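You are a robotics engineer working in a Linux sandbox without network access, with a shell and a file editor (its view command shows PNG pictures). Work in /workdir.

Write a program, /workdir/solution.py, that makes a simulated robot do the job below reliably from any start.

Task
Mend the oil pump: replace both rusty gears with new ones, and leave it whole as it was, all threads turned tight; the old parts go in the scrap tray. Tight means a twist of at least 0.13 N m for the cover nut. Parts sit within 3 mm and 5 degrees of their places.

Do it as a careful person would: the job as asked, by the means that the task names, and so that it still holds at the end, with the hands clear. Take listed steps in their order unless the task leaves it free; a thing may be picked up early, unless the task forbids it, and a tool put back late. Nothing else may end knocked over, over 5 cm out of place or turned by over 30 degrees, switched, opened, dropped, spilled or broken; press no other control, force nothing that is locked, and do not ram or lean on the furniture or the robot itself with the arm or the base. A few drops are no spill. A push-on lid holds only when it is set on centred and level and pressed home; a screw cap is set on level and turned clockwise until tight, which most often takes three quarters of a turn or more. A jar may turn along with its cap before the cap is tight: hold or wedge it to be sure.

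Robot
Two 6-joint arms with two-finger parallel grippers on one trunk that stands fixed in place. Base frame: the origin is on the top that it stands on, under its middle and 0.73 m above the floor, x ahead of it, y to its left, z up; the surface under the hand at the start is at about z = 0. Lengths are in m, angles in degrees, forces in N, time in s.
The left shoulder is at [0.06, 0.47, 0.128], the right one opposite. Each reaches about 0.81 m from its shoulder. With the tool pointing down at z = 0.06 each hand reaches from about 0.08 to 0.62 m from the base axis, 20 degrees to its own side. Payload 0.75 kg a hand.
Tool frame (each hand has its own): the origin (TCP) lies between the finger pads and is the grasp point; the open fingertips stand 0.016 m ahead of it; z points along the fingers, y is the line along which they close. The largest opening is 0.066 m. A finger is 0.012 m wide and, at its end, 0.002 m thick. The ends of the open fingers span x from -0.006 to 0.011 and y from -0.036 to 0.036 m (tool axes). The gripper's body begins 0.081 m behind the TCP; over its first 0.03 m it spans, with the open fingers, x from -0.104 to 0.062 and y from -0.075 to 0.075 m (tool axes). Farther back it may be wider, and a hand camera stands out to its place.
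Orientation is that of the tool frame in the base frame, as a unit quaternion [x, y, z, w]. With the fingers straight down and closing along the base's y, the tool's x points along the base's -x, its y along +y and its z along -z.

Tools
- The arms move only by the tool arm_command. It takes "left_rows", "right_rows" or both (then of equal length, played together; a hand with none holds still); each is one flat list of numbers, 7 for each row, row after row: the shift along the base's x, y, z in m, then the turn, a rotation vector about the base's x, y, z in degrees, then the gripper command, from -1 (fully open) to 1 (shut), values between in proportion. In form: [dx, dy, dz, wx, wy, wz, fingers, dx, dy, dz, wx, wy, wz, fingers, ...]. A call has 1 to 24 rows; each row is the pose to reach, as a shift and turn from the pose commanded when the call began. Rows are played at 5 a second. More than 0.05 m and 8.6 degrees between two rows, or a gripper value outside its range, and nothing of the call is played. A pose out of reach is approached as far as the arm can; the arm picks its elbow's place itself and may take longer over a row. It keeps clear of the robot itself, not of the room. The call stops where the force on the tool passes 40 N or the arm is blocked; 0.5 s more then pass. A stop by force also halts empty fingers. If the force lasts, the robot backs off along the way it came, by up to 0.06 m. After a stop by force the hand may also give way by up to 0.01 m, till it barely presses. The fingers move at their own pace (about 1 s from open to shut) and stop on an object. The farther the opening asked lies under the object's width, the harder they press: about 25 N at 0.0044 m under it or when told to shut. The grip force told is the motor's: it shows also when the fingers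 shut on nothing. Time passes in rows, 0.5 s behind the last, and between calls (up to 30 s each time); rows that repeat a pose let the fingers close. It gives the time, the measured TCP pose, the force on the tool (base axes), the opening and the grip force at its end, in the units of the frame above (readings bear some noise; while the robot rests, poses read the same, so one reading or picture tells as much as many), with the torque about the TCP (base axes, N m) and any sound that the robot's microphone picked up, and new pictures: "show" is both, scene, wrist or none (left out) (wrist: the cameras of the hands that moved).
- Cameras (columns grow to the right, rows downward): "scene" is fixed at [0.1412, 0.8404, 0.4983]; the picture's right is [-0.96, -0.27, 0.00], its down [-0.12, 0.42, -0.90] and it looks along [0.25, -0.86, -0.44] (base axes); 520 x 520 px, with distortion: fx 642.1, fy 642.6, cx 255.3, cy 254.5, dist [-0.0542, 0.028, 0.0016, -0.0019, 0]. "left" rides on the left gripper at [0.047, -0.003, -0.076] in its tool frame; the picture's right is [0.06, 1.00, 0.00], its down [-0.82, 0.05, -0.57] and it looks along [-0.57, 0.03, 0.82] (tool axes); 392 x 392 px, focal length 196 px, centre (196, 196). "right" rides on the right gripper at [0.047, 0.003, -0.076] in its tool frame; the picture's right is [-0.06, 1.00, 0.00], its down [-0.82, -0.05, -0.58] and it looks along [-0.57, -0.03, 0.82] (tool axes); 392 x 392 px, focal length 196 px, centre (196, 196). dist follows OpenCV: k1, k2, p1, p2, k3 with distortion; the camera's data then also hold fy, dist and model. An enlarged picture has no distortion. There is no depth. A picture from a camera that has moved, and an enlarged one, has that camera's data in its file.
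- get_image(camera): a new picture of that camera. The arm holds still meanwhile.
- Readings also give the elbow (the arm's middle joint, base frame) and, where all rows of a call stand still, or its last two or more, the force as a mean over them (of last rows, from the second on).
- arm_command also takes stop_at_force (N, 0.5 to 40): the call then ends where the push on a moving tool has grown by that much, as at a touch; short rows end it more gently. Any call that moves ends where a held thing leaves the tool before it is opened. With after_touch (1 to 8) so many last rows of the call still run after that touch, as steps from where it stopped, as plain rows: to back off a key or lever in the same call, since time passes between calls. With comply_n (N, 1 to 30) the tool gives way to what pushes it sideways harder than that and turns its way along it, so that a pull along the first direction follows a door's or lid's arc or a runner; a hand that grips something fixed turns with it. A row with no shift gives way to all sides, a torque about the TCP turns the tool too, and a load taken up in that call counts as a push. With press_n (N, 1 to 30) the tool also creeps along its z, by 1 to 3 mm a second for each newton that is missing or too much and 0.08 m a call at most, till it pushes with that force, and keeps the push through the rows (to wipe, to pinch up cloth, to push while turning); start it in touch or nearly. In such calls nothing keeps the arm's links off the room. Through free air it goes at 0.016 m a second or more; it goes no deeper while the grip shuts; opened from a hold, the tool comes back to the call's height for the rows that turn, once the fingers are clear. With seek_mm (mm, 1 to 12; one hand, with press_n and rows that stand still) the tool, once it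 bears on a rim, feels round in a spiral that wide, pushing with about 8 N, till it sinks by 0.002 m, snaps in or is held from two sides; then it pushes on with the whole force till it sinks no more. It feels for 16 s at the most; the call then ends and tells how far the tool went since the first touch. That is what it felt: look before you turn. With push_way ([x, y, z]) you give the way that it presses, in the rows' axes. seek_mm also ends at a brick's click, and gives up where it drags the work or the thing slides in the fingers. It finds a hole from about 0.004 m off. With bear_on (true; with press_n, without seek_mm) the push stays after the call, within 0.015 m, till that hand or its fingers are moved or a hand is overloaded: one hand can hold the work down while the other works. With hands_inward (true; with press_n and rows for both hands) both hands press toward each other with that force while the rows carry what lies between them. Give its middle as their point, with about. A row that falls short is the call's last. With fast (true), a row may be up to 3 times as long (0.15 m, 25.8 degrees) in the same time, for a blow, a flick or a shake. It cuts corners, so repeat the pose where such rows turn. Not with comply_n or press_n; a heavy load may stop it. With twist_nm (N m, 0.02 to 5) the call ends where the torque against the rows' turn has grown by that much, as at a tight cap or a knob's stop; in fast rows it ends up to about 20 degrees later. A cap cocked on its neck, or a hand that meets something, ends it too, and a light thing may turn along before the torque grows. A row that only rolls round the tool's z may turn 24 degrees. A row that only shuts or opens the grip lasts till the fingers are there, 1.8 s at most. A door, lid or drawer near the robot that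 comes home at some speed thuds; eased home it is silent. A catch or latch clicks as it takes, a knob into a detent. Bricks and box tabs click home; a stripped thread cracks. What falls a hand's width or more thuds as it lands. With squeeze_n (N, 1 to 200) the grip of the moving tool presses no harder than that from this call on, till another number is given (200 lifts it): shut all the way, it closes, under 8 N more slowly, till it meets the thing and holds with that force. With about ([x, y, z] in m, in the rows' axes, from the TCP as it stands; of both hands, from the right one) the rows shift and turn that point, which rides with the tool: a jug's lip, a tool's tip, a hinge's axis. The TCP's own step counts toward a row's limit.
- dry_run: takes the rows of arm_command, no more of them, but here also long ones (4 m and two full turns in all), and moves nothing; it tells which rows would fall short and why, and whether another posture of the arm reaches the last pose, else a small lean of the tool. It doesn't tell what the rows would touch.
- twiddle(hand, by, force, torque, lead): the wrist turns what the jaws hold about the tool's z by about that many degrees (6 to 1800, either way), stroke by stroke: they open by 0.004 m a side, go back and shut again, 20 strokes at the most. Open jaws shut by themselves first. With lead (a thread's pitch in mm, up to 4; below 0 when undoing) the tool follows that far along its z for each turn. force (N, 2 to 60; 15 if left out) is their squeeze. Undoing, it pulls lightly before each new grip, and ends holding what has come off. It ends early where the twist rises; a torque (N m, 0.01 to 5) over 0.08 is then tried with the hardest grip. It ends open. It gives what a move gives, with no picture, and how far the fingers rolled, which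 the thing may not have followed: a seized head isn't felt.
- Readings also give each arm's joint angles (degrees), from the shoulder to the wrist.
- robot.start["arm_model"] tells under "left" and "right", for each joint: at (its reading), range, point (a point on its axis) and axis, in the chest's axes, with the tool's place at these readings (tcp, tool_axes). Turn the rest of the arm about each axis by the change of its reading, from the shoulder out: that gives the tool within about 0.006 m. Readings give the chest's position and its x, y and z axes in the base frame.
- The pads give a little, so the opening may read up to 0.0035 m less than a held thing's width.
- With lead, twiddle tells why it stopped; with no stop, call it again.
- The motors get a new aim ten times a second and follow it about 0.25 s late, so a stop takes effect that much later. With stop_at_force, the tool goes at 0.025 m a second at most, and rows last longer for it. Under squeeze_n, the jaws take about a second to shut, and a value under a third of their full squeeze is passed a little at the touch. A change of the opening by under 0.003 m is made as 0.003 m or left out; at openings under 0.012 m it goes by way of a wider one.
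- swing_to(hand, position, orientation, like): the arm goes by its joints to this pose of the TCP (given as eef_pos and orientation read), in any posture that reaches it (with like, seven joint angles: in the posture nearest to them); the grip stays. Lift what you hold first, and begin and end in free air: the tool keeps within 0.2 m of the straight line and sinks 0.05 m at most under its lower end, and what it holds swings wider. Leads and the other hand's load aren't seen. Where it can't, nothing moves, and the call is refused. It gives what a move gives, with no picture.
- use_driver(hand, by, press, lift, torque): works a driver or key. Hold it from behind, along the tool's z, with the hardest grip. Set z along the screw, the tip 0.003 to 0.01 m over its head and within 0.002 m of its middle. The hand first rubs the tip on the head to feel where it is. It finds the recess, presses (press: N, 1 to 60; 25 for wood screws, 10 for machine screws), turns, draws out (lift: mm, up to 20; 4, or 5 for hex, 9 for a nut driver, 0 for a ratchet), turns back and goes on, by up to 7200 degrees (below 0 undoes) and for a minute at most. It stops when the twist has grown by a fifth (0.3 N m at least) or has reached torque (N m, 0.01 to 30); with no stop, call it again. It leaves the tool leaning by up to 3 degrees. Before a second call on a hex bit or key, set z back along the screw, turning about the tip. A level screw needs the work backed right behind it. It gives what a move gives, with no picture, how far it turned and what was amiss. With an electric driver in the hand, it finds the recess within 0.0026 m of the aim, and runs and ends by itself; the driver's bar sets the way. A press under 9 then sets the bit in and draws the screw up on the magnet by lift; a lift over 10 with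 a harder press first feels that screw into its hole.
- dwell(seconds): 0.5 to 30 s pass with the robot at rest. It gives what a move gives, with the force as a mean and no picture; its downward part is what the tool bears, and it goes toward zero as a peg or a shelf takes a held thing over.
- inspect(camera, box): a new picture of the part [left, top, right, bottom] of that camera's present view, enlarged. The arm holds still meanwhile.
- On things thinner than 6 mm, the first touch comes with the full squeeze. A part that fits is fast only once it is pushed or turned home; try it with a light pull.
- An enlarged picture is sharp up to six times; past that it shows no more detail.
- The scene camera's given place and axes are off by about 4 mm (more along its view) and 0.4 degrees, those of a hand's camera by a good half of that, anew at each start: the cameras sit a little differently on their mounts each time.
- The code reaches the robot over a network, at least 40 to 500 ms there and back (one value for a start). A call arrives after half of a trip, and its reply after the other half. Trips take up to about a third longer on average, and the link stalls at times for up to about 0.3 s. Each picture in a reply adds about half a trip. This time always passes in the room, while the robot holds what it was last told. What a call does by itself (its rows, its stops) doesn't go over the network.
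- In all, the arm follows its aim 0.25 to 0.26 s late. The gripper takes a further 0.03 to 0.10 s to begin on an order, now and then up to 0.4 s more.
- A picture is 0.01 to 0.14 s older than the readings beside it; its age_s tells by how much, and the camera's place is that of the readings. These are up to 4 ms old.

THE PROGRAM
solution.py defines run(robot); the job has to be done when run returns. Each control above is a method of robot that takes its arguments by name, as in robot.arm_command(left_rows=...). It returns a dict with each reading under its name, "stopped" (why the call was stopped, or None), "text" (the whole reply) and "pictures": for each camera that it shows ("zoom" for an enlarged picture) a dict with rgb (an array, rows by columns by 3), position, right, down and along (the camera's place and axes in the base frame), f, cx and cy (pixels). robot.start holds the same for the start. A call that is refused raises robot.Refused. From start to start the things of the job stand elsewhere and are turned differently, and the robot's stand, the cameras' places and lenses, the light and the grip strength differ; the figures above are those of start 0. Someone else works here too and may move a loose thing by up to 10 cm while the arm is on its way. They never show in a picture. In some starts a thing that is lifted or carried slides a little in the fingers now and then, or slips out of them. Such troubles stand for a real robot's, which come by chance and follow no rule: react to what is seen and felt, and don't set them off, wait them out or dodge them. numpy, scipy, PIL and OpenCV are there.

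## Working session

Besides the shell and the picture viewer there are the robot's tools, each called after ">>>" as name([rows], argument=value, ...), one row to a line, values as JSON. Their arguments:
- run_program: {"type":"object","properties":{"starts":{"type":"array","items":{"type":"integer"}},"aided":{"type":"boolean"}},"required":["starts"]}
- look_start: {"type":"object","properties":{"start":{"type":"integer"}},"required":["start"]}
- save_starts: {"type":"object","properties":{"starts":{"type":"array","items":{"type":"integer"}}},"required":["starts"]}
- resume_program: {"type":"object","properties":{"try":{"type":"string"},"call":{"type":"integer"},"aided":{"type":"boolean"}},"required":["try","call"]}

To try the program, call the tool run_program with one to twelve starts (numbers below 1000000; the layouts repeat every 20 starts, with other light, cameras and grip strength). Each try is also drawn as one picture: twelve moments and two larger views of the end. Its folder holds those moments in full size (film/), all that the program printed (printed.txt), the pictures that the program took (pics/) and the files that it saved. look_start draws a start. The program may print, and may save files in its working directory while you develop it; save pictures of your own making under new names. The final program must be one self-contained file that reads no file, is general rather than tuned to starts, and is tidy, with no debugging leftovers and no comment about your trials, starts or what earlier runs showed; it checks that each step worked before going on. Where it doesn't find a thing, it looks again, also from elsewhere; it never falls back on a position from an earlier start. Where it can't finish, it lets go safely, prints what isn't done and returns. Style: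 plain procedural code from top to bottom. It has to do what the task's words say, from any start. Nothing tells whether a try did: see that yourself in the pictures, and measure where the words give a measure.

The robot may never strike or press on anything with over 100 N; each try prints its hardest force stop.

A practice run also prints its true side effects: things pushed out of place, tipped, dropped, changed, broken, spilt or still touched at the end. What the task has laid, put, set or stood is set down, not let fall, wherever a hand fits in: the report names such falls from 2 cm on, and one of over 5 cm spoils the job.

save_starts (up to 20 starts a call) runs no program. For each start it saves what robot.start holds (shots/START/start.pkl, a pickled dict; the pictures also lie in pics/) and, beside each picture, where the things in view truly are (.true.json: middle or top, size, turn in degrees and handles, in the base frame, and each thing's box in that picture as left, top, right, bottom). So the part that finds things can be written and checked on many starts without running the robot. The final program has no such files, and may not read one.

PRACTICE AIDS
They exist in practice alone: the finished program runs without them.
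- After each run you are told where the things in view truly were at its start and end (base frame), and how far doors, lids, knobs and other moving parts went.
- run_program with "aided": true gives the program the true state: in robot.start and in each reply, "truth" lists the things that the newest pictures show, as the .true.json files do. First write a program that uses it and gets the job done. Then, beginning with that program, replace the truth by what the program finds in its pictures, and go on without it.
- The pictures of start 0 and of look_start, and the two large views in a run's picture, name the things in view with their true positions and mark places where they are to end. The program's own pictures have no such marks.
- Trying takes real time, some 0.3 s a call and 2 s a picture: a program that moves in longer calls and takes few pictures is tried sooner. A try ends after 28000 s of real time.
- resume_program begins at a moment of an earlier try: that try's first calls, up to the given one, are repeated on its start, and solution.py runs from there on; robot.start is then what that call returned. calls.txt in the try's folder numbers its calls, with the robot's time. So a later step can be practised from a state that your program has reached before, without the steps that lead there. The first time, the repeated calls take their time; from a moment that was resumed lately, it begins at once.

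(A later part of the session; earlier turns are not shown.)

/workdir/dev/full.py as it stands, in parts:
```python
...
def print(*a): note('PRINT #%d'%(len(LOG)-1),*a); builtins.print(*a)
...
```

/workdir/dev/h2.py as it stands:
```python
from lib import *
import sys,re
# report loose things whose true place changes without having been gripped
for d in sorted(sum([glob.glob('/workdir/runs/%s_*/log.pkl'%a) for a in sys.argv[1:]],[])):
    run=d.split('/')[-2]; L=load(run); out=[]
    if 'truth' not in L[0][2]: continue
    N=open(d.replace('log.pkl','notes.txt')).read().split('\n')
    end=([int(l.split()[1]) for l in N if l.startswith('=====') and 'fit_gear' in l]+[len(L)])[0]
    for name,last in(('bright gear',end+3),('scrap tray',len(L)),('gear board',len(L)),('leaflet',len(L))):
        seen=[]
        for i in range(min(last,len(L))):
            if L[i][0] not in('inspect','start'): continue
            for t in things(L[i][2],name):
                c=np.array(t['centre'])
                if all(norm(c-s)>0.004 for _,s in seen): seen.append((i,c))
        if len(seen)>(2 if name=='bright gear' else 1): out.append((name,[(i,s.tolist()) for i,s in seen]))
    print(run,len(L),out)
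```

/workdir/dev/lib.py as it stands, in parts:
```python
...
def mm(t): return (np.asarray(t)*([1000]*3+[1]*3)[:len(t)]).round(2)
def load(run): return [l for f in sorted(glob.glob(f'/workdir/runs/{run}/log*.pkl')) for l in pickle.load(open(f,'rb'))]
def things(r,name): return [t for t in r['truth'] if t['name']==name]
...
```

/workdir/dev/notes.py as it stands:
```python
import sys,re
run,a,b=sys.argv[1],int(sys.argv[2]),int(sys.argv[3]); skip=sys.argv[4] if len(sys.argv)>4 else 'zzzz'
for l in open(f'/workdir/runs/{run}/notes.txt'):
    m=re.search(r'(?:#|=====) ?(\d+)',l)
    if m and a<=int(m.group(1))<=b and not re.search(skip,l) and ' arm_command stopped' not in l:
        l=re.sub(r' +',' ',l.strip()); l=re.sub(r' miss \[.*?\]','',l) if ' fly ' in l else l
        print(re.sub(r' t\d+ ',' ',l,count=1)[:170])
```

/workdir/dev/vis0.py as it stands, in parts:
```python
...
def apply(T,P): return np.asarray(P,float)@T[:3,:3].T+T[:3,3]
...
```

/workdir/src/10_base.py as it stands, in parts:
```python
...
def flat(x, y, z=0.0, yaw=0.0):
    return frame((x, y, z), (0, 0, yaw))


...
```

>>> run_program(starts=[101,105,108,112,113,114,115,116,117,118,119,100], aided=true)

```text
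start 101: the program ran to its end; ended at 1066 s after 642 calls; force stops 0; side effects: none; picture: runs/020_start101/film.png
truly, at the start (base frame, m): bright gear middle [0.421, -0.295, 0.027], turned 32.0 degrees; bright gear middle [0.238, -0.122, 0.027], turned 173.0 degrees; pump cover middle [0.221, 0.013, 0.059], turned -87.0 degrees; cover nut middle [0.219, 0.062, 0.072], turned -87.0 degrees; cover nut middle [0.224, -0.036, 0.072], turned -87.0 degrees; rusty gear middle [0.22, 0.028, 0.039], turned -87.0 degrees; rusty gear middle [0.222, -0.002, 0.039], turned -69.0 degrees; w scrap top [0.228, 0.284, 0.004], turned -87.0 degrees; gear board middle [0.253, -0.236, 0.01], turned -87.0 degrees; leaflet middle [0.465, 0.149, 0.133], turned -79.0 degrees; scrap tray middle [0.228, 0.284, 0.018], turned -87.0 degrees
truly, at the end (base frame, m): bright gear middle [0.221, 0.028, 0.039], turned 57.0 degrees; pump cover middle [0.221, 0.013, 0.059], turned -87.0 degrees; cover nut middle [0.219, 0.062, 0.072], turned 146.0 degrees; cover nut middle [0.224, -0.036, 0.072], turned -95.0 degrees; rusty gear middle [0.244, 0.26, 0.031], turned -86.0 degrees; rusty gear middle [0.238, 0.317, 0.031], turned -83.0 degrees; w scrap top [0.228, 0.284, 0.004], turned -87.0 degrees; scrap tray middle [0.228, 0.284, 0.018], turned -87.0 degrees; gear board middle [0.253, -0.236, 0.01], turned -87.0 degrees; leaflet middle [0.465, 0.149, 0.133], turned -79.0 degrees
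Trying again: the gear is not in its place.
The pump is mended.
t 1065.8 calls 643

start 105: the program ran to its end; ended at 1048 s after 611 calls; force stops 0; side effects: none; picture: runs/020_start105/film.png
truly, at the start (base frame, m): bright gear middle [0.268, 0.075, 0.027], turned -73.0 degrees; bright gear middle [0.179, -0.101, 0.027], turned -146.0 degrees; pump cover middle [0.298, -0.063, 0.059], turned -91.0 degrees; cover nut middle [0.299, -0.014, 0.072], turned -91.0 degrees; cover nut middle [0.298, -0.112, 0.072], turned -91.0 degrees; rusty gear middle [0.298, -0.048, 0.039], turned -91.0 degrees; rusty gear middle [0.298, -0.079, 0.039], turned -73.0 degrees; w scrap top [0.321, 0.206, 0.004], turned -91.0 degrees; scrap tray middle [0.321, 0.206, 0.018], turned -91.0 degrees; gear board middle [0.316, -0.314, 0.01], turned -91.0 degrees; leaflet middle [0.543, -0.066, 0.133], turned -104.0 degrees
truly, at the end (base frame, m): bright gear middle [0.299, -0.048, 0.039], turned -92.0 degrees; pump cover middle [0.299, -0.063, 0.059], turned -90.0 degrees; cover nut middle [0.299, -0.014, 0.072], turned -113.0 degrees; cover nut middle [0.298, -0.112, 0.072], turned -96.0 degrees; rusty gear middle [0.331, 0.18, 0.031], turned -45.0 degrees; rusty gear middle [0.331, 0.237, 0.031], turned -45.0 degrees; w scrap top [0.321, 0.206, 0.004], turned -91.0 degrees; gear board middle [0.316, -0.314, 0.01], turned -91.0 degrees; scrap tray middle [0.321, 0.206, 0.018], turned -91.0 degrees
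Trying again: the gear is not in its place.
The pump is mended.
t 1047.9 calls 612

start 108: the program ran to its end; ended at 851 s after 547 calls; force stops 0; side effects: none; picture: runs/020_start108/film.png
truly, at the start (base frame, m): bright gear middle [0.23, -0.162, 0.027], turned 143.0 degrees; bright gear middle [0.034, -0.145, 0.027], turned 112.0 degrees; pump cover middle [0.162, -0.04, 0.059], turned -79.0 degrees; cover nut middle [0.153, 0.008, 0.072], turned -79.0 degrees; cover nut middle [0.172, -0.088, 0.072], turned -79.0 degrees; rusty gear middle [0.159, -0.025, 0.039], turned -79.0 degrees; rusty gear middle [0.165, -0.055, 0.039], turned -61.0 degrees; leaflet middle [0.413, -0.042, 0.133], turned -92.0 degrees; gear board middle [0.231, -0.281, 0.01], turned -79.0 degrees; scrap tray middle [0.129, 0.229, 0.018], turned -79.0 degrees
truly, at the end (base frame, m): bright gear middle [0.159, -0.025, 0.039], turned 140.0 degrees; bright gear middle [0.165, -0.055, 0.039], turned 155.0 degrees; pump cover middle [0.163, -0.04, 0.059], turned -79.0 degrees; cover nut middle [0.153, 0.008, 0.072], turned -102.0 degrees; cover nut middle [0.172, -0.088, 0.072], turned -84.0 degrees; rusty gear middle [0.147, 0.204, 0.031], turned -79.0 degrees; gear board middle [0.231, -0.281, 0.01], turned -79.0 degrees; scrap tray middle [0.129, 0.229, 0.018], turned -79.0 degrees
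The pump is mended.
t 851.3 calls 548

start 112: the program ran to its end; ended at 968 s after 565 calls; force stops 0; side effects: none; picture: runs/020_start112/film.png
truly, at the start (base frame, m): bright gear middle [0.392, -0.255, 0.027], turned 33.0 degrees; bright gear middle [0.137, -0.231, 0.027], turned 40.0 degrees; pump cover middle [0.208, -0.001, 0.059], turned -75.0 degrees; cover nut middle [0.196, 0.047, 0.072], turned -75.0 degrees; cover nut middle [0.221, -0.048, 0.072], turned -75.0 degrees; rusty gear middle [0.204, 0.014, 0.039], turned -75.0 degrees; rusty gear middle [0.212, -0.016, 0.039], turned -57.0 degrees; w scrap top [0.159, 0.265, 0.004], turned -75.0 degrees; leaflet middle [0.488, 0.022, 0.133], turned -70.0 degrees; gear board middle [0.291, -0.238, 0.01], turned -75.0 degrees; scrap tray middle [0.159, 0.265, 0.018], turned -75.0 degrees
truly, at the end (base frame, m): bright gear middle [0.204, 0.014, 0.039], turned 140.0 degrees; bright gear middle [0.212, -0.016, 0.039], turned 51.0 degrees; pump cover middle [0.208, -0.001, 0.059], turned -75.0 degrees; cover nut middle [0.196, 0.047, 0.072], turned -171.0 degrees; cover nut middle [0.221, -0.048, 0.072], turned -82.0 degrees; rusty gear middle [0.178, 0.241, 0.031], turned -75.0 degrees; rusty gear middle [0.163, 0.301, 0.031], turned -165.0 degrees; w scrap top [0.159, 0.265, 0.004], turned -75.0 degrees; gear board middle [0.291, -0.238, 0.01], turned -75.0 degrees; scrap tray middle [0.159, 0.265, 0.018], turned -75.0 degrees
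The pump is mended.
t 967.5 calls 566

start 113: the program ran to its end; ended at 854 s after 540 calls; force stops 0; side effects: none; picture: runs/020_start113/film.png
truly, at the start (base frame, m): bright gear middle [0.218, -0.062, 0.027], turned -122.0 degrees; bright gear middle [0.121, -0.26, 0.027], turned 32.0 degrees; pump cover middle [0.248, 0.075, 0.059], turned -94.0 degrees; cover nut middle [0.252, 0.124, 0.072], turned -94.0 degrees; cover nut middle [0.244, 0.027, 0.072], turned -94.0 degrees; rusty gear middle [0.249, 0.091, 0.039], turned -94.0 degrees; rusty gear middle [0.247, 0.06, 0.039], turned -76.0 degrees; w scrap top [0.289, 0.343, 0.004], turned -94.0 degrees; leaflet middle [0.532, -0.068, 0.133], turned -103.0 degrees; gear board middle [0.249, -0.175, 0.01], turned -94.0 degrees; scrap tray middle [0.289, 0.343, 0.018], turned -94.0 degrees
truly, at the end (base frame, m): pump cover middle [0.249, 0.075, 0.059], turned -94.0 degrees; cover nut middle [0.252, 0.124, 0.072], turned -98.0 degrees; cover nut middle [0.244, 0.027, 0.072], turned -115.0 degrees; rusty gear middle [0.297, 0.315, 0.031], turned -49.0 degrees; rusty gear middle [0.301, 0.373, 0.031], turned -49.0 degrees; w scrap top [0.289, 0.343, 0.004], turned -94.0 degrees; scrap tray middle [0.289, 0.343, 0.018], turned -94.0 degrees; gear board middle [0.249, -0.175, 0.01], turned -94.0 degrees
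The pump is mended.
t 853.7 calls 541

start 114: the program ran to its end; ended at 990 s after 574 calls; force stops 0; side effects: none; picture: runs/020_start114/film.png
truly, at the start (base frame, m): bright gear middle [0.135, -0.278, 0.027], turned -115.0 degrees; bright gear middle [0.144, -0.13, 0.027], turned 23.0 degrees; pump cover middle [0.226, 0.024, 0.059], turned -93.0 degrees; cover nut middle [0.228, 0.073, 0.072], turned -93.0 degrees; cover nut middle [0.224, -0.025, 0.072], turned -93.0 degrees; rusty gear middle [0.227, 0.04, 0.039], turned -93.0 degrees; w scrap top [0.258, 0.293, 0.004], turned -93.0 degrees; leaflet middle [0.464, -0.089, 0.133], turned -102.0 degrees; gear board middle [0.235, -0.226, 0.01], turned -93.0 degrees; scrap tray middle [0.258, 0.293, 0.018], turned -93.0 degrees
truly, at the end (base frame, m): bright gear middle [0.225, 0.009, 0.039], turned -111.0 degrees; pump cover middle [0.226, 0.025, 0.059], turned -93.0 degrees; cover nut middle [0.228, 0.073, 0.072], turned -114.0 degrees; cover nut middle [0.224, -0.025, 0.072], turned -110.0 degrees; rusty gear middle [0.268, 0.269, 0.031], turned -92.0 degrees; rusty gear middle [0.269, 0.328, 0.031], turned -48.0 degrees; w scrap top [0.258, 0.293, 0.004], turned -93.0 degrees; scrap tray middle [0.258, 0.293, 0.018], turned -93.0 degrees; gear board middle [0.235, -0.226, 0.01], turned -93.0 degrees; leaflet middle [0.464, -0.089, 0.133], turned -102.0 degrees
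Trying again: the cover is not between the fingers.
The pump is mended.
t 990.2 calls 575

start 115: the program ran to its end; ended at 922 s after 615 calls; force stops 0; side effects: none; picture: runs/020_start115/film.png
truly, at the start (base frame, m): bright gear middle [0.184, -0.249, 0.027], turned 123.0 degrees; bright gear middle [0.239, -0.342, 0.027], turned 0.0 degrees; pump cover middle [0.255, 0.03, 0.059], turned -84.0 degrees; cover nut middle [0.249, 0.079, 0.072], turned -84.0 degrees; cover nut middle [0.26, -0.018, 0.072], turned -84.0 degrees; rusty gear middle [0.253, 0.046, 0.039], turned -84.0 degrees; rusty gear middle [0.257, 0.015, 0.039], turned -66.0 degrees; w scrap top [0.244, 0.301, 0.004], turned -84.0 degrees; gear board middle [0.303, -0.216, 0.01], turned -84.0 degrees; leaflet middle [0.529, 0.011, 0.133], turned -79.0 degrees; scrap tray middle [0.244, 0.301, 0.018], turned -84.0 degrees
truly, at the end (base frame, m): bright gear middle [0.253, 0.046, 0.039], turned 134.0 degrees; pump cover middle [0.255, 0.03, 0.059], turned -84.0 degrees; cover nut middle [0.249, 0.079, 0.072], turned -176.0 degrees; cover nut middle [0.26, -0.018, 0.072], turned 153.0 degrees; rusty gear middle [0.258, 0.276, 0.031], turned -82.0 degrees; rusty gear middle [0.25, 0.335, 0.031], turned -39.0 degrees; w scrap top [0.244, 0.301, 0.004], turned -84.0 degrees; scrap tray middle [0.244, 0.301, 0.018], turned -84.0 degrees; gear board middle [0.303, -0.216, 0.01], turned -84.0 degrees
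The pump is mended.
t 921.5 calls 616

start 116: the program ran to its end; ended at 1102 s after 546 calls; force stops 0; side effects: none; picture: runs/020_start116/film.png
truly, at the start (base frame, m): bright gear middle [0.062, -0.069, 0.027], turned -45.0 degrees; bright gear middle [0.289, -0.025, 0.027], turned 129.0 degrees; pump cover middle [0.177, -0.01, 0.059], turned -79.0 degrees; cover nut middle [0.168, 0.038, 0.072], turned -79.0 degrees; cover nut middle [0.187, -0.058, 0.072], turned -79.0 degrees; w scrap top [0.144, 0.258, 0.004], turned -79.0 degrees; leaflet middle [0.458, 0.043, 0.133], turned -74.0 degrees; gear board middle [0.246, -0.252, 0.01], turned -79.0 degrees; scrap tray middle [0.144, 0.258, 0.018], turned -79.0 degrees
truly, at the end (base frame, m): bright gear middle [0.174, 0.005, 0.039], turned 103.0 degrees; pump cover middle [0.178, -0.01, 0.059], turned -79.0 degrees; cover nut middle [0.168, 0.038, 0.072], turned 171.0 degrees; rusty gear middle [0.159, 0.233, 0.031], turned -78.0 degrees; rusty gear middle [0.148, 0.296, 0.031], turned -169.0 degrees; w scrap top [0.144, 0.258, 0.004], turned -79.0 degrees; gear board middle [0.246, -0.252, 0.01], turned -79.0 degrees; scrap tray middle [0.144, 0.258, 0.018], turned -79.0 degrees
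The pump is mended.
t 1101.8 calls 547

start 117: the program ran to its end; ended at 1116 s after 569 calls; force stops 0; side effects: none; picture: runs/020_start117/film.png
truly, at the start (base frame, m): bright gear middle [0.336, -0.172, 0.027], turned -34.0 degrees; bright gear middle [0.17, -0.204, 0.027], turned -33.0 degrees; pump cover middle [0.249, -0.043, 0.059], turned -76.0 degrees; cover nut middle [0.237, 0.004, 0.072], turned -76.0 degrees; cover nut middle [0.261, -0.091, 0.072], turned -76.0 degrees; rusty gear middle [0.246, -0.029, 0.039], turned -76.0 degrees; rusty gear middle [0.253, -0.058, 0.039], turned -58.0 degrees; w scrap top [0.203, 0.223, 0.004], turned -76.0 degrees; leaflet middle [0.474, -0.001, 0.133], turned -80.0 degrees; gear board middle [0.33, -0.281, 0.01], turned -76.0 degrees; scrap tray middle [0.203, 0.223, 0.018], turned -76.0 degrees
truly, at the end (base frame, m): bright gear middle [0.253, -0.058, 0.039], turned -95.0 degrees; bright gear middle [0.246, -0.029, 0.039], turned -41.0 degrees; pump cover middle [0.249, -0.043, 0.059], turned -76.0 degrees; cover nut middle [0.237, 0.004, 0.072], turned 38.0 degrees; cover nut middle [0.261, -0.091, 0.072], turned -82.0 degrees; rusty gear middle [0.222, 0.199, 0.031], turned -75.0 degrees; rusty gear middle [0.209, 0.255, 0.031], turned -31.0 degrees; w scrap top [0.203, 0.223, 0.004], turned -76.0 degrees; gear board middle [0.33, -0.281, 0.01], turned -76.0 degrees; scrap tray middle [0.203, 0.223, 0.018], turned -76.0 degrees
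The pump is mended.
t 1115.4 calls 570

start 118: the program ran to its end; ended at 966 s after 601 calls; force stops 0; side effects: none; picture: runs/020_start118/film.png
truly, at the start (base frame, m): bright gear middle [0.214, -0.111, 0.027], turned 148.0 degrees; bright gear middle [0.257, -0.263, 0.027], turned 72.0 degrees; pump cover middle [0.319, -0.035, 0.059], turned -85.0 degrees; cover nut middle [0.315, 0.013, 0.072], turned -85.0 degrees; cover nut middle [0.324, -0.084, 0.072], turned -85.0 degrees; rusty gear middle [0.318, -0.02, 0.039], turned -85.0 degrees; rusty gear middle [0.321, -0.051, 0.039], turned -67.0 degrees; w scrap top [0.315, 0.235, 0.004], turned -85.0 degrees; gear board middle [0.361, -0.283, 0.01], turned -85.0 degrees; scrap tray middle [0.315, 0.235, 0.018], turned -85.0 degrees; leaflet middle [0.601, -0.048, 0.133], turned -98.0 degrees
truly, at the end (base frame, m): bright gear middle [0.318, -0.02, 0.039], turned 130.0 degrees; bright gear middle [0.321, -0.05, 0.039], turned 80.0 degrees; pump cover middle [0.32, -0.035, 0.059], turned -85.0 degrees; cover nut middle [0.315, 0.013, 0.072], turned -90.0 degrees; cover nut middle [0.324, -0.084, 0.072], turned 59.0 degrees; rusty gear middle [0.33, 0.21, 0.031], turned -84.0 degrees; rusty gear middle [0.328, 0.266, 0.031], turned -75.0 degrees; w scrap top [0.315, 0.235, 0.004], turned -85.0 degrees; gear board middle [0.361, -0.283, 0.01], turned -85.0 degrees; scrap tray middle [0.315, 0.235, 0.018], turned -85.0 degrees
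The pump is mended.
t 966.0 calls 602

start 119: the program ran to its end; ended at 962 s after 535 calls; force stops 0; side effects: none; picture: runs/020_start119/film.png
truly, at the start (base frame, m): bright gear middle [0.353, -0.092, 0.027], turned -23.0 degrees; bright gear middle [0.334, -0.004, 0.027], turned -97.0 degrees; pump cover middle [0.217, 0.029, 0.059], turned -81.0 degrees; cover nut middle [0.209, 0.077, 0.072], turned -81.0 degrees; cover nut middle [0.225, -0.02, 0.072], turned -81.0 degrees; w scrap top [0.192, 0.298, 0.004], turned -81.0 degrees; leaflet middle [0.479, 0.154, 0.133], turned -89.0 degrees; scrap tray middle [0.192, 0.298, 0.018], turned -81.0 degrees; gear board middle [0.278, -0.215, 0.01], turned -81.0 degrees
truly, at the end (base frame, m): bright gear middle [0.219, 0.014, 0.039], turned 43.0 degrees; bright gear middle [0.214, 0.044, 0.039], turned -80.0 degrees; pump cover middle [0.217, 0.029, 0.059], turned -81.0 degrees; cover nut middle [0.209, 0.077, 0.072], turned -103.0 degrees; cover nut middle [0.225, -0.02, 0.072], turned -86.0 degrees; rusty gear middle [0.209, 0.275, 0.031], turned -81.0 degrees; rusty gear middle [0.196, 0.334, 0.031], turned 54.0 degrees; w scrap top [0.192, 0.298, 0.004], turned -80.0 degrees; scrap tray middle [0.192, 0.298, 0.018], turned -80.0 degrees; gear board middle [0.278, -0.215, 0.01], turned -81.0 degrees; leaflet middle [0.479, 0.154, 0.133], turned -89.0 degrees
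The pump is mended.
t 961.6 calls 536

start 100: the program ran to its end; ended at 991 s after 561 calls; force stops 0; side effects: none; picture: runs/020_start100/film.png
truly, at the start (base frame, m): bright gear middle [0.249, -0.365, 0.027], turned -69.0 degrees; bright gear middle [0.396, -0.014, 0.027], turned -167.0 degrees; pump cover middle [0.284, 0.031, 0.059], turned -100.0 degrees; cover nut middle [0.293, 0.079, 0.072], turned -100.0 degrees; cover nut middle [0.275, -0.017, 0.072], turned -100.0 degrees; rusty gear middle [0.287, 0.046, 0.039], turned -100.0 degrees; rusty gear middle [0.281, 0.016, 0.039], turned -82.0 degrees; w scrap top [0.353, 0.293, 0.004], turned -100.0 degrees; gear board middle [0.258, -0.218, 0.01], turned -100.0 degrees; leaflet middle [0.555, 0.039, 0.133], turned -101.0 degrees; scrap tray middle [0.353, 0.293, 0.018], turned -100.0 degrees
truly, at the end (base frame, m): bright gear middle [0.287, 0.046, 0.039], turned -28.0 degrees; bright gear middle [0.281, 0.016, 0.039], turned -81.0 degrees; pump cover middle [0.284, 0.031, 0.059], turned -101.0 degrees; cover nut middle [0.293, 0.079, 0.072], turned -107.0 degrees; cover nut middle [0.275, -0.017, 0.072], turned -168.0 degrees; rusty gear middle [0.359, 0.265, 0.031], turned -100.0 degrees; rusty gear middle [0.367, 0.322, 0.031], turned -56.0 degrees; w scrap top [0.353, 0.293, 0.004], turned -100.0 degrees; scrap tray middle [0.353, 0.293, 0.018], turned -100.0 degrees; gear board middle [0.258, -0.218, 0.01], turned -100.0 degrees
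Trying again: the nut is not between the fingers.
The pump is mended.
t 991.2 calls 562
```

```bash
cd /workdir; rm -rf old/src5; cp -r src old/src5; python3 dev/sum.py 020 v | cut -c1-170; cat dev/h1.py
```

```text
--- 020_start100
 steps [224, 148, 38, 32, 32, 48, 48, 50, 182, 180]
 settle n 48 mean 2.5 fail 2 | min found {'nut': 0.0, 'gear': 0.49, 'cover': 0.57} hold 0.51 pump [0.0, 0.57, 0.58, 0.6, 0.62]
  fit_nut PRINT #469 Trying again: the nut is not between the fingers.
  fit_nut #478 t823 hunt nut(-91.1 -98.0 0.1 y-63.6 t0.7)ERR [ 1.4 -0.5  0.1] y0 tilt 0 cpu 7.3
  fit_nut PRINT #561 t 991.2 calls 562
--- 020_start101
 steps [224, 108, 26, 37, 35, 230, 41, 32, 142, 186]
 settle n 52 mean 3.0 fail 5 | min found {'nut': 0.6, 'gear': 0.0, 'cover': 0.54} hold 0.27 pump [0.0, 0.61, 0.62, 0.63, 0.63]
  scrap #227 t380 measure_hold True 0.27 change [ 0.   0.6  0.1 -0.6  0.8 13.6] (-14.6 0.6 91.9 y0.3 t1.3) ERR [ 0.  -0.4 -0.1] y0 tilt 1 cpu 1.7
  scrap #253 t413 measure_hold True 0.34 change [-0.6  0.4  0.8 -0.4 -0.1 11.7] (15.5 0.3 91.7 y17.7 t0.6) ERR [-0.3  0.1 -0.3] y1 tilt 0 cpu 1.7
  fit_gear PRINT #271 Trying again: the gear is not in its place.
  fit_gear #301 t535 hunt gear(151.1 -84.2 22.3 y9.3 t93.7)ERR [-0.5  2.2  1.6] y12 tilt 94 cpu 99.8
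  fit_gear #331 t602 measure_hold True 0.46 change [-0.8  0.2  1.3 -2.9 -1.3 -2.4] (61.9 105.3 15.1 y-116.6 t0.6) ERR [-5.5 -0.3  2.1] y0 tilt 179 
  fit_nut #556 t912 lower above 3.1 calls 3 miss [ 1.1  0.2 -3.1  0.2  1.1  0.5] w16.2 F[-3.4, -11.3, 2.9] M[0.09, -0.15, 0.02] 
  fit_nut PRINT #642 t 1065.8 calls 643
--- 020_start105
 steps [214, 119, 30, 41, 30, 38, 173, 43, 146, 206]
 settle n 50 mean 2.7 fail 4 | min found {'nut': 0.55, 'gear': 0.0, 'cover': 0.44} hold 0.47 pump [0.0, 0.52, 0.56, 0.57, 0.6]
  fit_gear PRINT #287 Trying again: the gear is not in its place.
  fit_gear #304 t537 hunt gear(-46.4 -167.5 18.0 y17.8 t90.5)ERR [-1.4 -1.1 -0.2] y6 tilt 90 cpu 73.5
  fit_gear #312 t582 measure_hold True 0.52 change [ 0.4  0.4 -0.1 -2.8 -0.1  1.8] (-54.0 -172.4 110.5 y15.8 t90.7) ERR [-6.5 -4.2  4.2] y4 tilt 90 
  fit_nut #513 t878 lower above 5.0 calls 3 miss [ 5.7 -0.8 -5.   0.5 -0.4 -0. ] w16.0 F[-3.4, -5.9, 0.6] M[0.04, -0.03, -0.02] 
  fit_nut PRINT #611 t 1047.9 calls 612
--- 020_start108
 steps [190, 124, 28, 37, 32, 45, 38, 38, 147, 164]
 settle n 46 mean 2.4 fail 0 | min found {'nut': 0.51, 'gear': 0.32, 'cover': 0.51} hold 0.14 pump [0.0, 0.56, 0.58, 0.58, 0.61]
  scrap #238 t396 measure_hold True 0.62 change [-0.5  0.3  0.6 -2.6  0.1 -9.1] (16.9 1.2 89.9 y18.1 t0.4) ERR [ 0.3 -0.8 -0.1] y-1 tilt 1 
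  fit_nut PRINT #547 t 851.3 calls 548
--- 020_start112
 steps [221, 130, 35, 53, 38, 47, 38, 44, 177, 180]
 settle n 50 mean 2.5 fail 3 | min found {'nut': 0.58, 'gear': 0.41, 'cover': 0.52} hold 0.46 pump [0.0, 0.53, 0.54, 0.57, 0.58]
  fit_nut PRINT #565 t 967.5 calls 566
--- 020_start113
 steps [190, 124, 29, 26, 28, 45, 45, 43, 141, 178]
 settle n 49 mean 2.3 fail 4 | min found {'nut': 0.61, 'gear': 0.29, 'cover': 0.56} hold 0.53 pump [0.0, 0.57, 0.58, 0.58, 0.59]
  fit_nut PRINT #540 t 853.7 calls 541
--- 020_start114
 steps [206, 147, 32, 30, 33, 46, 40, 73, 198, 176]
 settle n 49 mean 2.7 fail 3 | min found {'nut': 0.56, 'gear': 0.37, 'cover': 0.07} hold 0.48 pump [0.48, 0.54, 0.57, 0.58, 0.59]
  fit_cover PRINT #320 Trying again: the cover is not between the fingers.
  fit_cover #328 t560 hunt cover(-259.5 -113.3 1.3 y-0.1 t2.2)ERR [-0.3  2.7  1.3] y-0 tilt 0 cpu 8.1
  fit_cover #342 t590 measure_hold True 0.62 change [-0.   0.   6.3 -0.2 -0.   0.1] (-0.9 -0.1 79.2 y-0.1 t0.3) ERR [ 1.1 -0.   0.2] y-0 tilt 1 
  fit_nut PRINT #574 t 990.2 calls 575
--- 020_start115
 steps [203, 142, 31, 26, 31, 93, 37, 44, 153, 157]
 settle n 52 mean 2.6 fail 0 | min found {'nut': 0.59, 'gear': 0.48, 'cover': 0.56} hold 0.49 pump [0.0, 0.0, 0.61, 0.61, 0.62]
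  fit_gear #295 t464 lower above 25.9 calls 4 miss [  4.7  -2.5 -25.9  -0.7   0.6  -1. ] w11.2 F[-1.5, 0.0, 8.2] M[-0.3, 0.13, -0.0
  fit_gear #298 t466 measure_hold True 0.6 change [ 3.9 -0.2 -1.7  0.1  4.5 -0.8] (-13.4 0.6 40.2 y37.0 t4.5) ERR [-0.5  0.5 -0.9] y-1 tilt 5 
  fit_gear #309 t478 lower above 23.5 calls 4 miss [  0.6  -0.2 -23.5  -0.9   0.4  -0.6] w11.2 F[-3.1, -8.4, 0.2] M[0.24, -0.02, -0
  fit_gear #313 t485 lower above 23.1 calls 3 miss [  1.9  -0.5 -23.1  -1.1   0.2   0.1] w11.2 F[-2.6, -8.0, 1.7] M[0.15, 0.13, 0.0
  fit_gear #316 t488 measure_hold True 0.63 change [ 4.2 -0.1 -1.8 -0.   5.7 -0.4] (-9.9 -1.9 40.9 y36.6 t5.9) ERR [-0.3  0.6 -0.2] y-0 tilt 7 
  fit_gear #324 t497 lower above 23.8 calls 4 miss [  0.3   0.1 -23.8  -1.1   0.4  -0.4] w11.2 F[-3.5, -10.6, 3.5] M[0.12, 0.02, -0
  fit_gear #328 t504 lower above 22.8 calls 3 miss [  2.4  -0.4 -22.8  -1.1   0.5  -0. ] w11.2 F[-2.0, -3.9, 2.0] M[-0.02, 0.11, -0
  fit_gear #331 t506 measure_hold True 0.61 change [ 4.3  0.  -1.8 -0.3  6.  -0.6] (-10.2 -2.4 40.4 y36.8 t6.3) ERR [-0.8  0.3  0.3] y-0 tilt 7 
  fit_cover #402 t591 lower above 28.1 calls 4 miss [  2.9   1.  -28.1  -0.1  -1.6   0.2] w54.0 F[-1.9, 3.7, 7.1] M[0.13, 0.18, -0.0
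  fit_nut PRINT #615 t 921.5 calls 616
--- 020_start116
 steps [230, 162, 38, 48, 47, 62, 63, 54, 176, 211]
 settle n 45 mean 2.2 fail 0 | min found {'nut': 0.56, 'gear': 0.36, 'cover': 0.51} hold 0.25 pump [0.0, 0.53, 0.57, 0.59, 0.61]
  fit_nut PRINT #546 t 1101.8 calls 547
--- 020_start117
 steps [254, 144, 39, 56, 38, 59, 56, 48, 179, 236]
 settle n 47 mean 3.0 fail 2 | min found {'nut': 0.55, 'gear': 0.35, 'cover': 0.49} hold 0.44 pump [0.0, 0.6, 0.61, 0.63, 0.63]
  scrap #220 t472 measure_hold True 0.69 change [ -0.9   0.4   1.1  -3.7  -0.8 -13.4] (-15.3 0.5 90.1 y1.0 t1.0) ERR [ 0.   0.3 -0.9] y0 tilt 1 cpu 1.8
  scrap #243 t512 measure_hold True 0.65 change [-0.8 -0.   1.  -2.5 -0.1 -9.9] (15.1 -1.2 90.7 y18.3 t0.4) ERR [-0.  -0.5 -0.3] y-1 tilt 0 
  fit_gear #282 t579 lower above 10.7 calls 7 miss [  2.7  -1.4 -10.7   1.    2.4  -0.8] w10.9 F[-2.0, -4.6, 9.0] M[-0.01, 0.03, 0.
  fit_nut #475 t928 lower above 5.4 calls 3 miss [ 6.8 -2.9 -5.4  0.2 -0.8 -0.2] w16.2 F[3.0, 6.9, 1.4] M[-0.18, 0.02, -0.04] 
  fit_nut PRINT #569 t 1115.4 calls 570
--- 020_start118
 steps [216, 146, 31, 47, 32, 68, 36, 34, 144, 207]
 settle n 50 mean 3.1 fail 3 | min found {'nut': 0.63, 'gear': 0.4, 'cover': 0.53} hold 0.46 pump [0.0, 0.64, 0.64, 0.65, 0.66]
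  put_aside #111 t205 measure_hold True 0.68 change [ 0.1  0.1  2.3 -0.4  0.8 -0.3] (-61.0 -105.0 17.0 y-59.7 t1.5) ERR [ 1.7  1.  -0. ] y-1 tilt 1 
  scrap #241 t424 measure_hold True 0.69 change [-2.   0.7  1.2  3.3 -1.5 15.2] (-14.4 1.4 90.3 y0.8 t1.0) ERR [-0.5  0.7  0.3] y-0 tilt 1 cpu 1.8
  fit_gear #305 t512 lower above 9.1 calls 7 miss [ 2.9 -1.4 -9.1  0.8  2.3 -0.6] w11.2 F[-6.0, -11.2, 5.3] M[0.14, 0.03, 0.0] 
  fit_gear #309 t519 lower above 8.7 calls 3 miss [ 3.7 -2.1 -8.7  1.4  3.  -0.5] w10.9 F[-0.3, -0.2, 14.4] M[-0.34, 0.15, 0.02] 
  fit_gear #312 t522 measure_hold True 0.55 change [ 3.2  0.1 -1.4 -0.1  1.6  5.9] (-13.6 -3.0 39.0 y-5.7 t1.7) ERR [-1.   0.3 -1. ] y0 tilt 2 
  fit_nut #500 t794 lower above 3.7 calls 3 miss [-1.4  1.1 -3.7  1.  -0.3  0. ] w16.1 F[-3.9, 6.7, 0.7] M[0.11, -0.05, 0.01] 
  fit_nut PRINT #601 t 966.0 calls 602
--- 020_start119
 steps [209, 134, 35, 45, 41, 72, 57, 41, 170, 151]
 settle n 46 mean 2.1 fail 0 | min found {'nut': 0.55, 'gear': 0.35, 'cover': 0.48} hold 0.28 pump [0.0, 0.56, 0.61, 0.61, 0.62]
  scrap #208 t406 measure_hold True 0.64 change [ -0.6   0.3   0.2  -0.4  -0.1 -10. ] (-15.3 -0.2 92.6 y0.2 t0.4) ERR [ 0.1  0.2 -0.4] y-1 tilt 0 
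  fit_gear #273 t508 lower above 23.5 calls 4 miss [ -2.7  -0.2 -23.5  -0.8  -0.1  -0. ] w11.3 F[-2.8, 5.8, 8.2] M[0.11, -0.12, 0.1
  fit_gear #277 t516 lower above 23.4 calls 3 miss [ -3.9   0.7 -23.4  -1.6  -1.2   1.7] w11.3 F[-2.8, 4.9, 12.3] M[0.03, -0.06, 0.
  fit_gear #280 t519 measure_hold True 0.67 change [-1.3 -0.6 -0.6  1.6 -2.2 -1.7] (-15.2 -1.4 39.2 y38.2 t2.1) ERR [ 0.2  0.2 -0.9] y-1 tilt 3 
  fit_nut PRINT #535 t 961.6 calls 536
from lib import *
import sys,re
for d in sorted(glob.glob('/workdir/runs/%s_*/log.pkl'%sys.argv[1])):
    run=d.split('/')[-2]; L=load(run); N=open(d.replace('log.pkl','notes.txt')).read().split('\n')
    cv=things(L[0][2],'pump cover')[0]; P=flat(*cv['centre'][:2],0,cv['yaw'])
    marks=[int(l.split()[1]) for l in N if l.startswith('=====') and 'fit_nut' in l]+[len(L)]
    for a,b,x in zip(marks,marks[1:],(STUD_X,-STUD_X)):
        seq=[]
        for i in range(a,b):
            for t in (things(L[i][2],'cover nut') if L[i][0]=='inspect' and 'truth' in L[i][2] else []):
                c=apply(inv(P),t['centre'])
                if norm(c[:2]-(x,0))<0.004:
                    s='%.0f/%.0f'%(c[2]*1000,wrapped(t['yaw']-cv['yaw']))
                    if not seq or seq[-1]!=s: seq.append(s)
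        tw=[l.split('M[')[1].split(',')[2].strip(' ]') for l in N if ' stroke -2 ' in l and a<=int(l.split()[0][1:])<b]
        print(run,' '.join(seq),'|',' '.join(tw))
```

```bash
cd /workdir/dev && sed -i "s#_\*/log.pkl#_*/notes.txt#; s#d.replace('log.pkl','notes.txt')#d#" h1.py h2.py && python3 h1.py 020 | sed -E 's/^020_start([0-9]+) .* ([^ ]+ [^ ]+ [^ ]+ \|)/\1 \2/' ; python3 h2.py 020 018; python3 notes.py 020_start115 283 345 'sight_pump'
```

```text
100 73/-66 72/43 72/-68 | 0.11 0.15 0.23 0.23
100 74/160 73/-107 72/-7 | 0.07 0.2 0.36 0.43
101 74/159 73/-143 72/-8 | 0.06 0.16 0.31 0.32
101 73/178 72/-105 72/-127 | 0.16 0.32 0.37
105 74/151 73/-111 72/-5 | 0.03 0.17 0.32 0.42
105 73/-61 72/38 72/-22 | 0.11 0.24 0.27
108 73/-80 72/27 72/-5 | 0.14 0.26 0.27
108 74/-179 73/-120 72/-23 | 0.06 0.3 0.39
112 73/-80 72/24 72/-7 | 0.12 0.19 0.31 0.45
112 73/-115 72/-62 72/-96 | 0.13 0.19 0.31 0.34
113 74/148 73/-140 72/-21 | 0.06 0.21 0.31
113 73/-37 72/35 72/-4 | 0.13 0.19 0.3 0.31
114 73/-10 72/83 72/-17 | 0.01 0.02 0.03 0.06 0.16 0.21 0.23
114 74/148 73/-131 72/-21 | 0.07 0.29 0.33
115 73/166 72/-88 72/-123 | 0.19 0.21 0.27
115 73/-121 72/-38 72/-92 | 0.16 0.26 0.29
116 74/148 73/-107 72/-6 | 0.03 0.17 0.31 0.38
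116 74/65 73/164 72/-110 | 0.12 0.21 0.28
117 74/135 73/-100 72/-6 | 0.11 0.22 0.35 0.35
117 74/-96 73/-13 72/114 | 0.16 0.3 0.36
118 74/-41 73/25 72/144 | 0.14 0.23 0.25
118 73/-63 72/26 72/-5 | 0.13 0.23 0.29
119 74/152 73/-110 72/-5 | 0.17 0.18 0.26 0.28
119 74/134 73/-166 72/-22 | 0.08 0.27 0.32
018_start80 113 []
018_start81 487 []
018_start83 192 []
018_start85 203 []
018_start88 605 []
018_start89 119 []
018_start93 726 []
018_start94 533 []
018_start95 205 []
018_start96 193 []
018_start97 452 []
018_start98 705 [('scrap tray', [(0, [0.315, 0.235, 0.018]), (252, [0.315, 0.241, 0.018])])]
020_start100 562 []
020_start101 643 []
020_start105 612 [('bright gear', [(0, [0.268, 0.075, 0.027]), (0, [0.179, -0.101, 0.027]), (119, [0.145, -0.039, 0.018])])]
020_start108 548 []
020_start112 566 []
020_start113 541 []
020_start114 575 []
020_start115 616 []
020_start116 547 []
020_start117 570 []
020_start118 602 []
020_start119 536 []
#284 fly r (-13.1 -0.5 156.7) h162 lean14 q[69, 30, 61, -1, 76, -9] calls 1
#286 measure_hold True 0.57 change [ 0.1 -0.1 -0. 0.1 0.1 -0.1] (-14.6 0.6 46.5 y36.3 t0.4) ERR [-0.7 -0. -0.5] y-1 tilt 0
#291 settle True calls 4 miss [ 1.3 -0.8 -0.7 0.1 1.3 -0.1]
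#295 lower above 25.9 calls 4 miss [ 4.7 -2.5 -25.9 -0.7 0.6 -1. ] w11.2 F[-1.5, 0.0, 8.2] M[-0.3, 0.13, -0.02]
#298 measure_hold True 0.6 change [ 3.9 -0.2 -1.7 0.1 4.5 -0.8] (-13.4 0.6 40.2 y37.0 t4.5) ERR [-0.5 0.5 -0.9] y-1 tilt 5
#305 settle True calls 6 miss [ 0.3 0.2 -0. -0.3 -0. -0.2]
#309 lower above 23.5 calls 4 miss [ 0.6 -0.2 -23.5 -0.9 0.4 -0.6] w11.2 F[-3.1, -8.4, 0.2] M[0.24, -0.02, -0.06]
#313 lower above 23.1 calls 3 miss [ 1.9 -0.5 -23.1 -1.1 0.2 0.1] w11.2 F[-2.6, -8.0, 1.7] M[0.15, 0.13, 0.03]
#316 measure_hold True 0.63 change [ 4.2 -0.1 -1.8 -0. 5.7 -0.4] (-9.9 -1.9 40.9 y36.6 t5.9) ERR [-0.3 0.6 -0.2] y-0 tilt 7
#320 settle True calls 3 miss [-0.1 0.8 0.6 -0.6 0.4 -0.6]
#324 lower above 23.8 calls 4 miss [ 0.3 0.1 -23.8 -1.1 0.4 -0.4] w11.2 F[-3.5, -10.6, 3.5] M[0.12, 0.02, -0.02]
#328 lower above 22.8 calls 3 miss [ 2.4 -0.4 -22.8 -1.1 0.5 -0. ] w11.2 F[-2.0, -3.9, 2.0] M[-0.02, 0.11, -0.04]
#331 measure_hold True 0.61 change [ 4.3 0. -1.8 -0.3 6. -0.6] (-10.2 -2.4 40.4 y36.8 t6.3) ERR [-0.8 0.3 0.3] y-0 tilt 7
#338 settle True calls 6 miss [-0.4 0.3 0.5 -0.3 0.4 -0.3]
#345 lower above 1.5 calls 7 miss [ 3. 0.6 -1.5 -1. 0.5 -0.4] w11.2 F[1.7, 0.9, -0.6] M[-0.13, 0.16, -0.04]
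```

```bash
cd /workdir/dev && cat > h6.py <<'E'
from lib import *
for run in sys.argv[1:]:
    L=load(run); cv=things(L[0][2],'pump cover')[0]; P=flat(*cv['centre'][:2],0,cv['yaw']); seen=[]
    for i,l in enumerate(L[:305]):
        for t in (things(l[2],'bright gear') if 'truth' in l[2] else []):
            c=apply(inv(P),t['centre']); m=[s for s in seen if norm(s[0]-c)<.004]
            if m: m[0][3]=i
            else: seen.append([c,t.get('tilt'),i,i])
    print(run,[(mm(c).round().tolist(),t,a,b) for c,t,a,b in seen[:6]])
E
python3 h6.py 020_start105 020_start101 019_start96; python3 notes.py 020_start105 100 122; grep -n heard ../runs/020_start10[15]/notes.txt ../runs/019_start96/notes.txt
```

```text
020_start105 [([-137.0, -32.0, 27.0], 0, 0, 258), ([40.0, -118.0, 27.0], 0, 0, 117), ([-21.0, -153.0, 18.0], 90, 118, 304), ([-135.0, -33.0, 119.0], 0, 259, 260), ([-15.0, -0.0, 124.0], 1, 261, 264), ([-16.0, -0.0, 74.0], 1, 265, 272)]
020_start101 [([318.0, 184.0, 27.0], 0, 0, 304), ([136.0, 10.0, 27.0], 0, 0, 269), ([147.0, -60.0, 19.0], 94, 270, 304)]
019_start96 [([36.0, -124.0, 27.0], 0, 0, 183), ([36.0, 107.0, 27.0], 0, 0, 258), ([85.0, -208.0, 18.0], 90, 184, 258)]
#101 settle False calls 8 miss [ 0.6 1.2 -0.5 0.1 -0.8 -0.3]
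#101 settle True calls 0 miss [ 0.6 1.2 -0.5 0.1 -0.8 -0.3]
#103 stroke 300 z75.0 r (-48.5 -1.6 96.7) h-54 lean1 q[61, 33, 67, 3, 79, -150] w16.0 F[2.0, 4.3, 3.5] M[0.03, 0.04, -0.05]
#106 measure_hold True 0.69 change [ 0.2 -0. -0.2 -0.1 2.7 0.1] (-47.0 -1.4 92.8 y95.8 t2.8) ERR [ 0.2 -0.9 0.7] y-0 tilt 2
#106 lift r (-45.7 -2.8 114.3) h-54 lean1 q[61, 31, 66, 3, 82, -150] w16.0 F[-3.4, -4.2, -3.6] M[0.25, -0.03, -0.04]
#108 fly r (-46.7 -106.1 42.9) h-149 lean2 q[72, 27, 88, 3, 63, -43] calls 2
#109 measure_hold True 0.66 change [-0.3 -0. 0.5 0.4 -0.5 -0.4] (-47.3 -105.9 20.6 y0.7 t0.9) ERR [-6. -1.2 0.5] y-0 tilt 1
#113 lower above 0.1 calls 3 miss [-2.3 -0.5 -0.1 -1.2 1.8 -0.4] w16.0 F[-0.4, -1.3, 5.0] M[-0.13, 0.14, 0.02]
#117 recognise nut True 0.6 (-40.1 -103.3 0.1 y1.1 t0.0) ERR [-3.8 -0.6 0. ] y0 tilt 0
#117 attempt DONE cpu 2.8
===== 117 put_aside nut
#117 choose_grip right slant 0
#118 fly r (47.1 0.8 109.6) h150 lean1 q[55, 17, 91, 2, 73, 1] calls 1
#119 sight_pump True 0.69 moved [ 2.8 -1.5 -1.1 -0.1 0.2 -0.2]
#120 recognise nut True 0.67 (49.3 0.1 65.9 y0.2 t0.1) ERR [ 0.3 -0.8 -0.1] y0 tilt 0
#122 recognise nut True 0.65 (48.8 -0.0 65.8 y0.3 t0.2) ERR [-0.2 -0.9 -0.2] y0 tilt 0
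```

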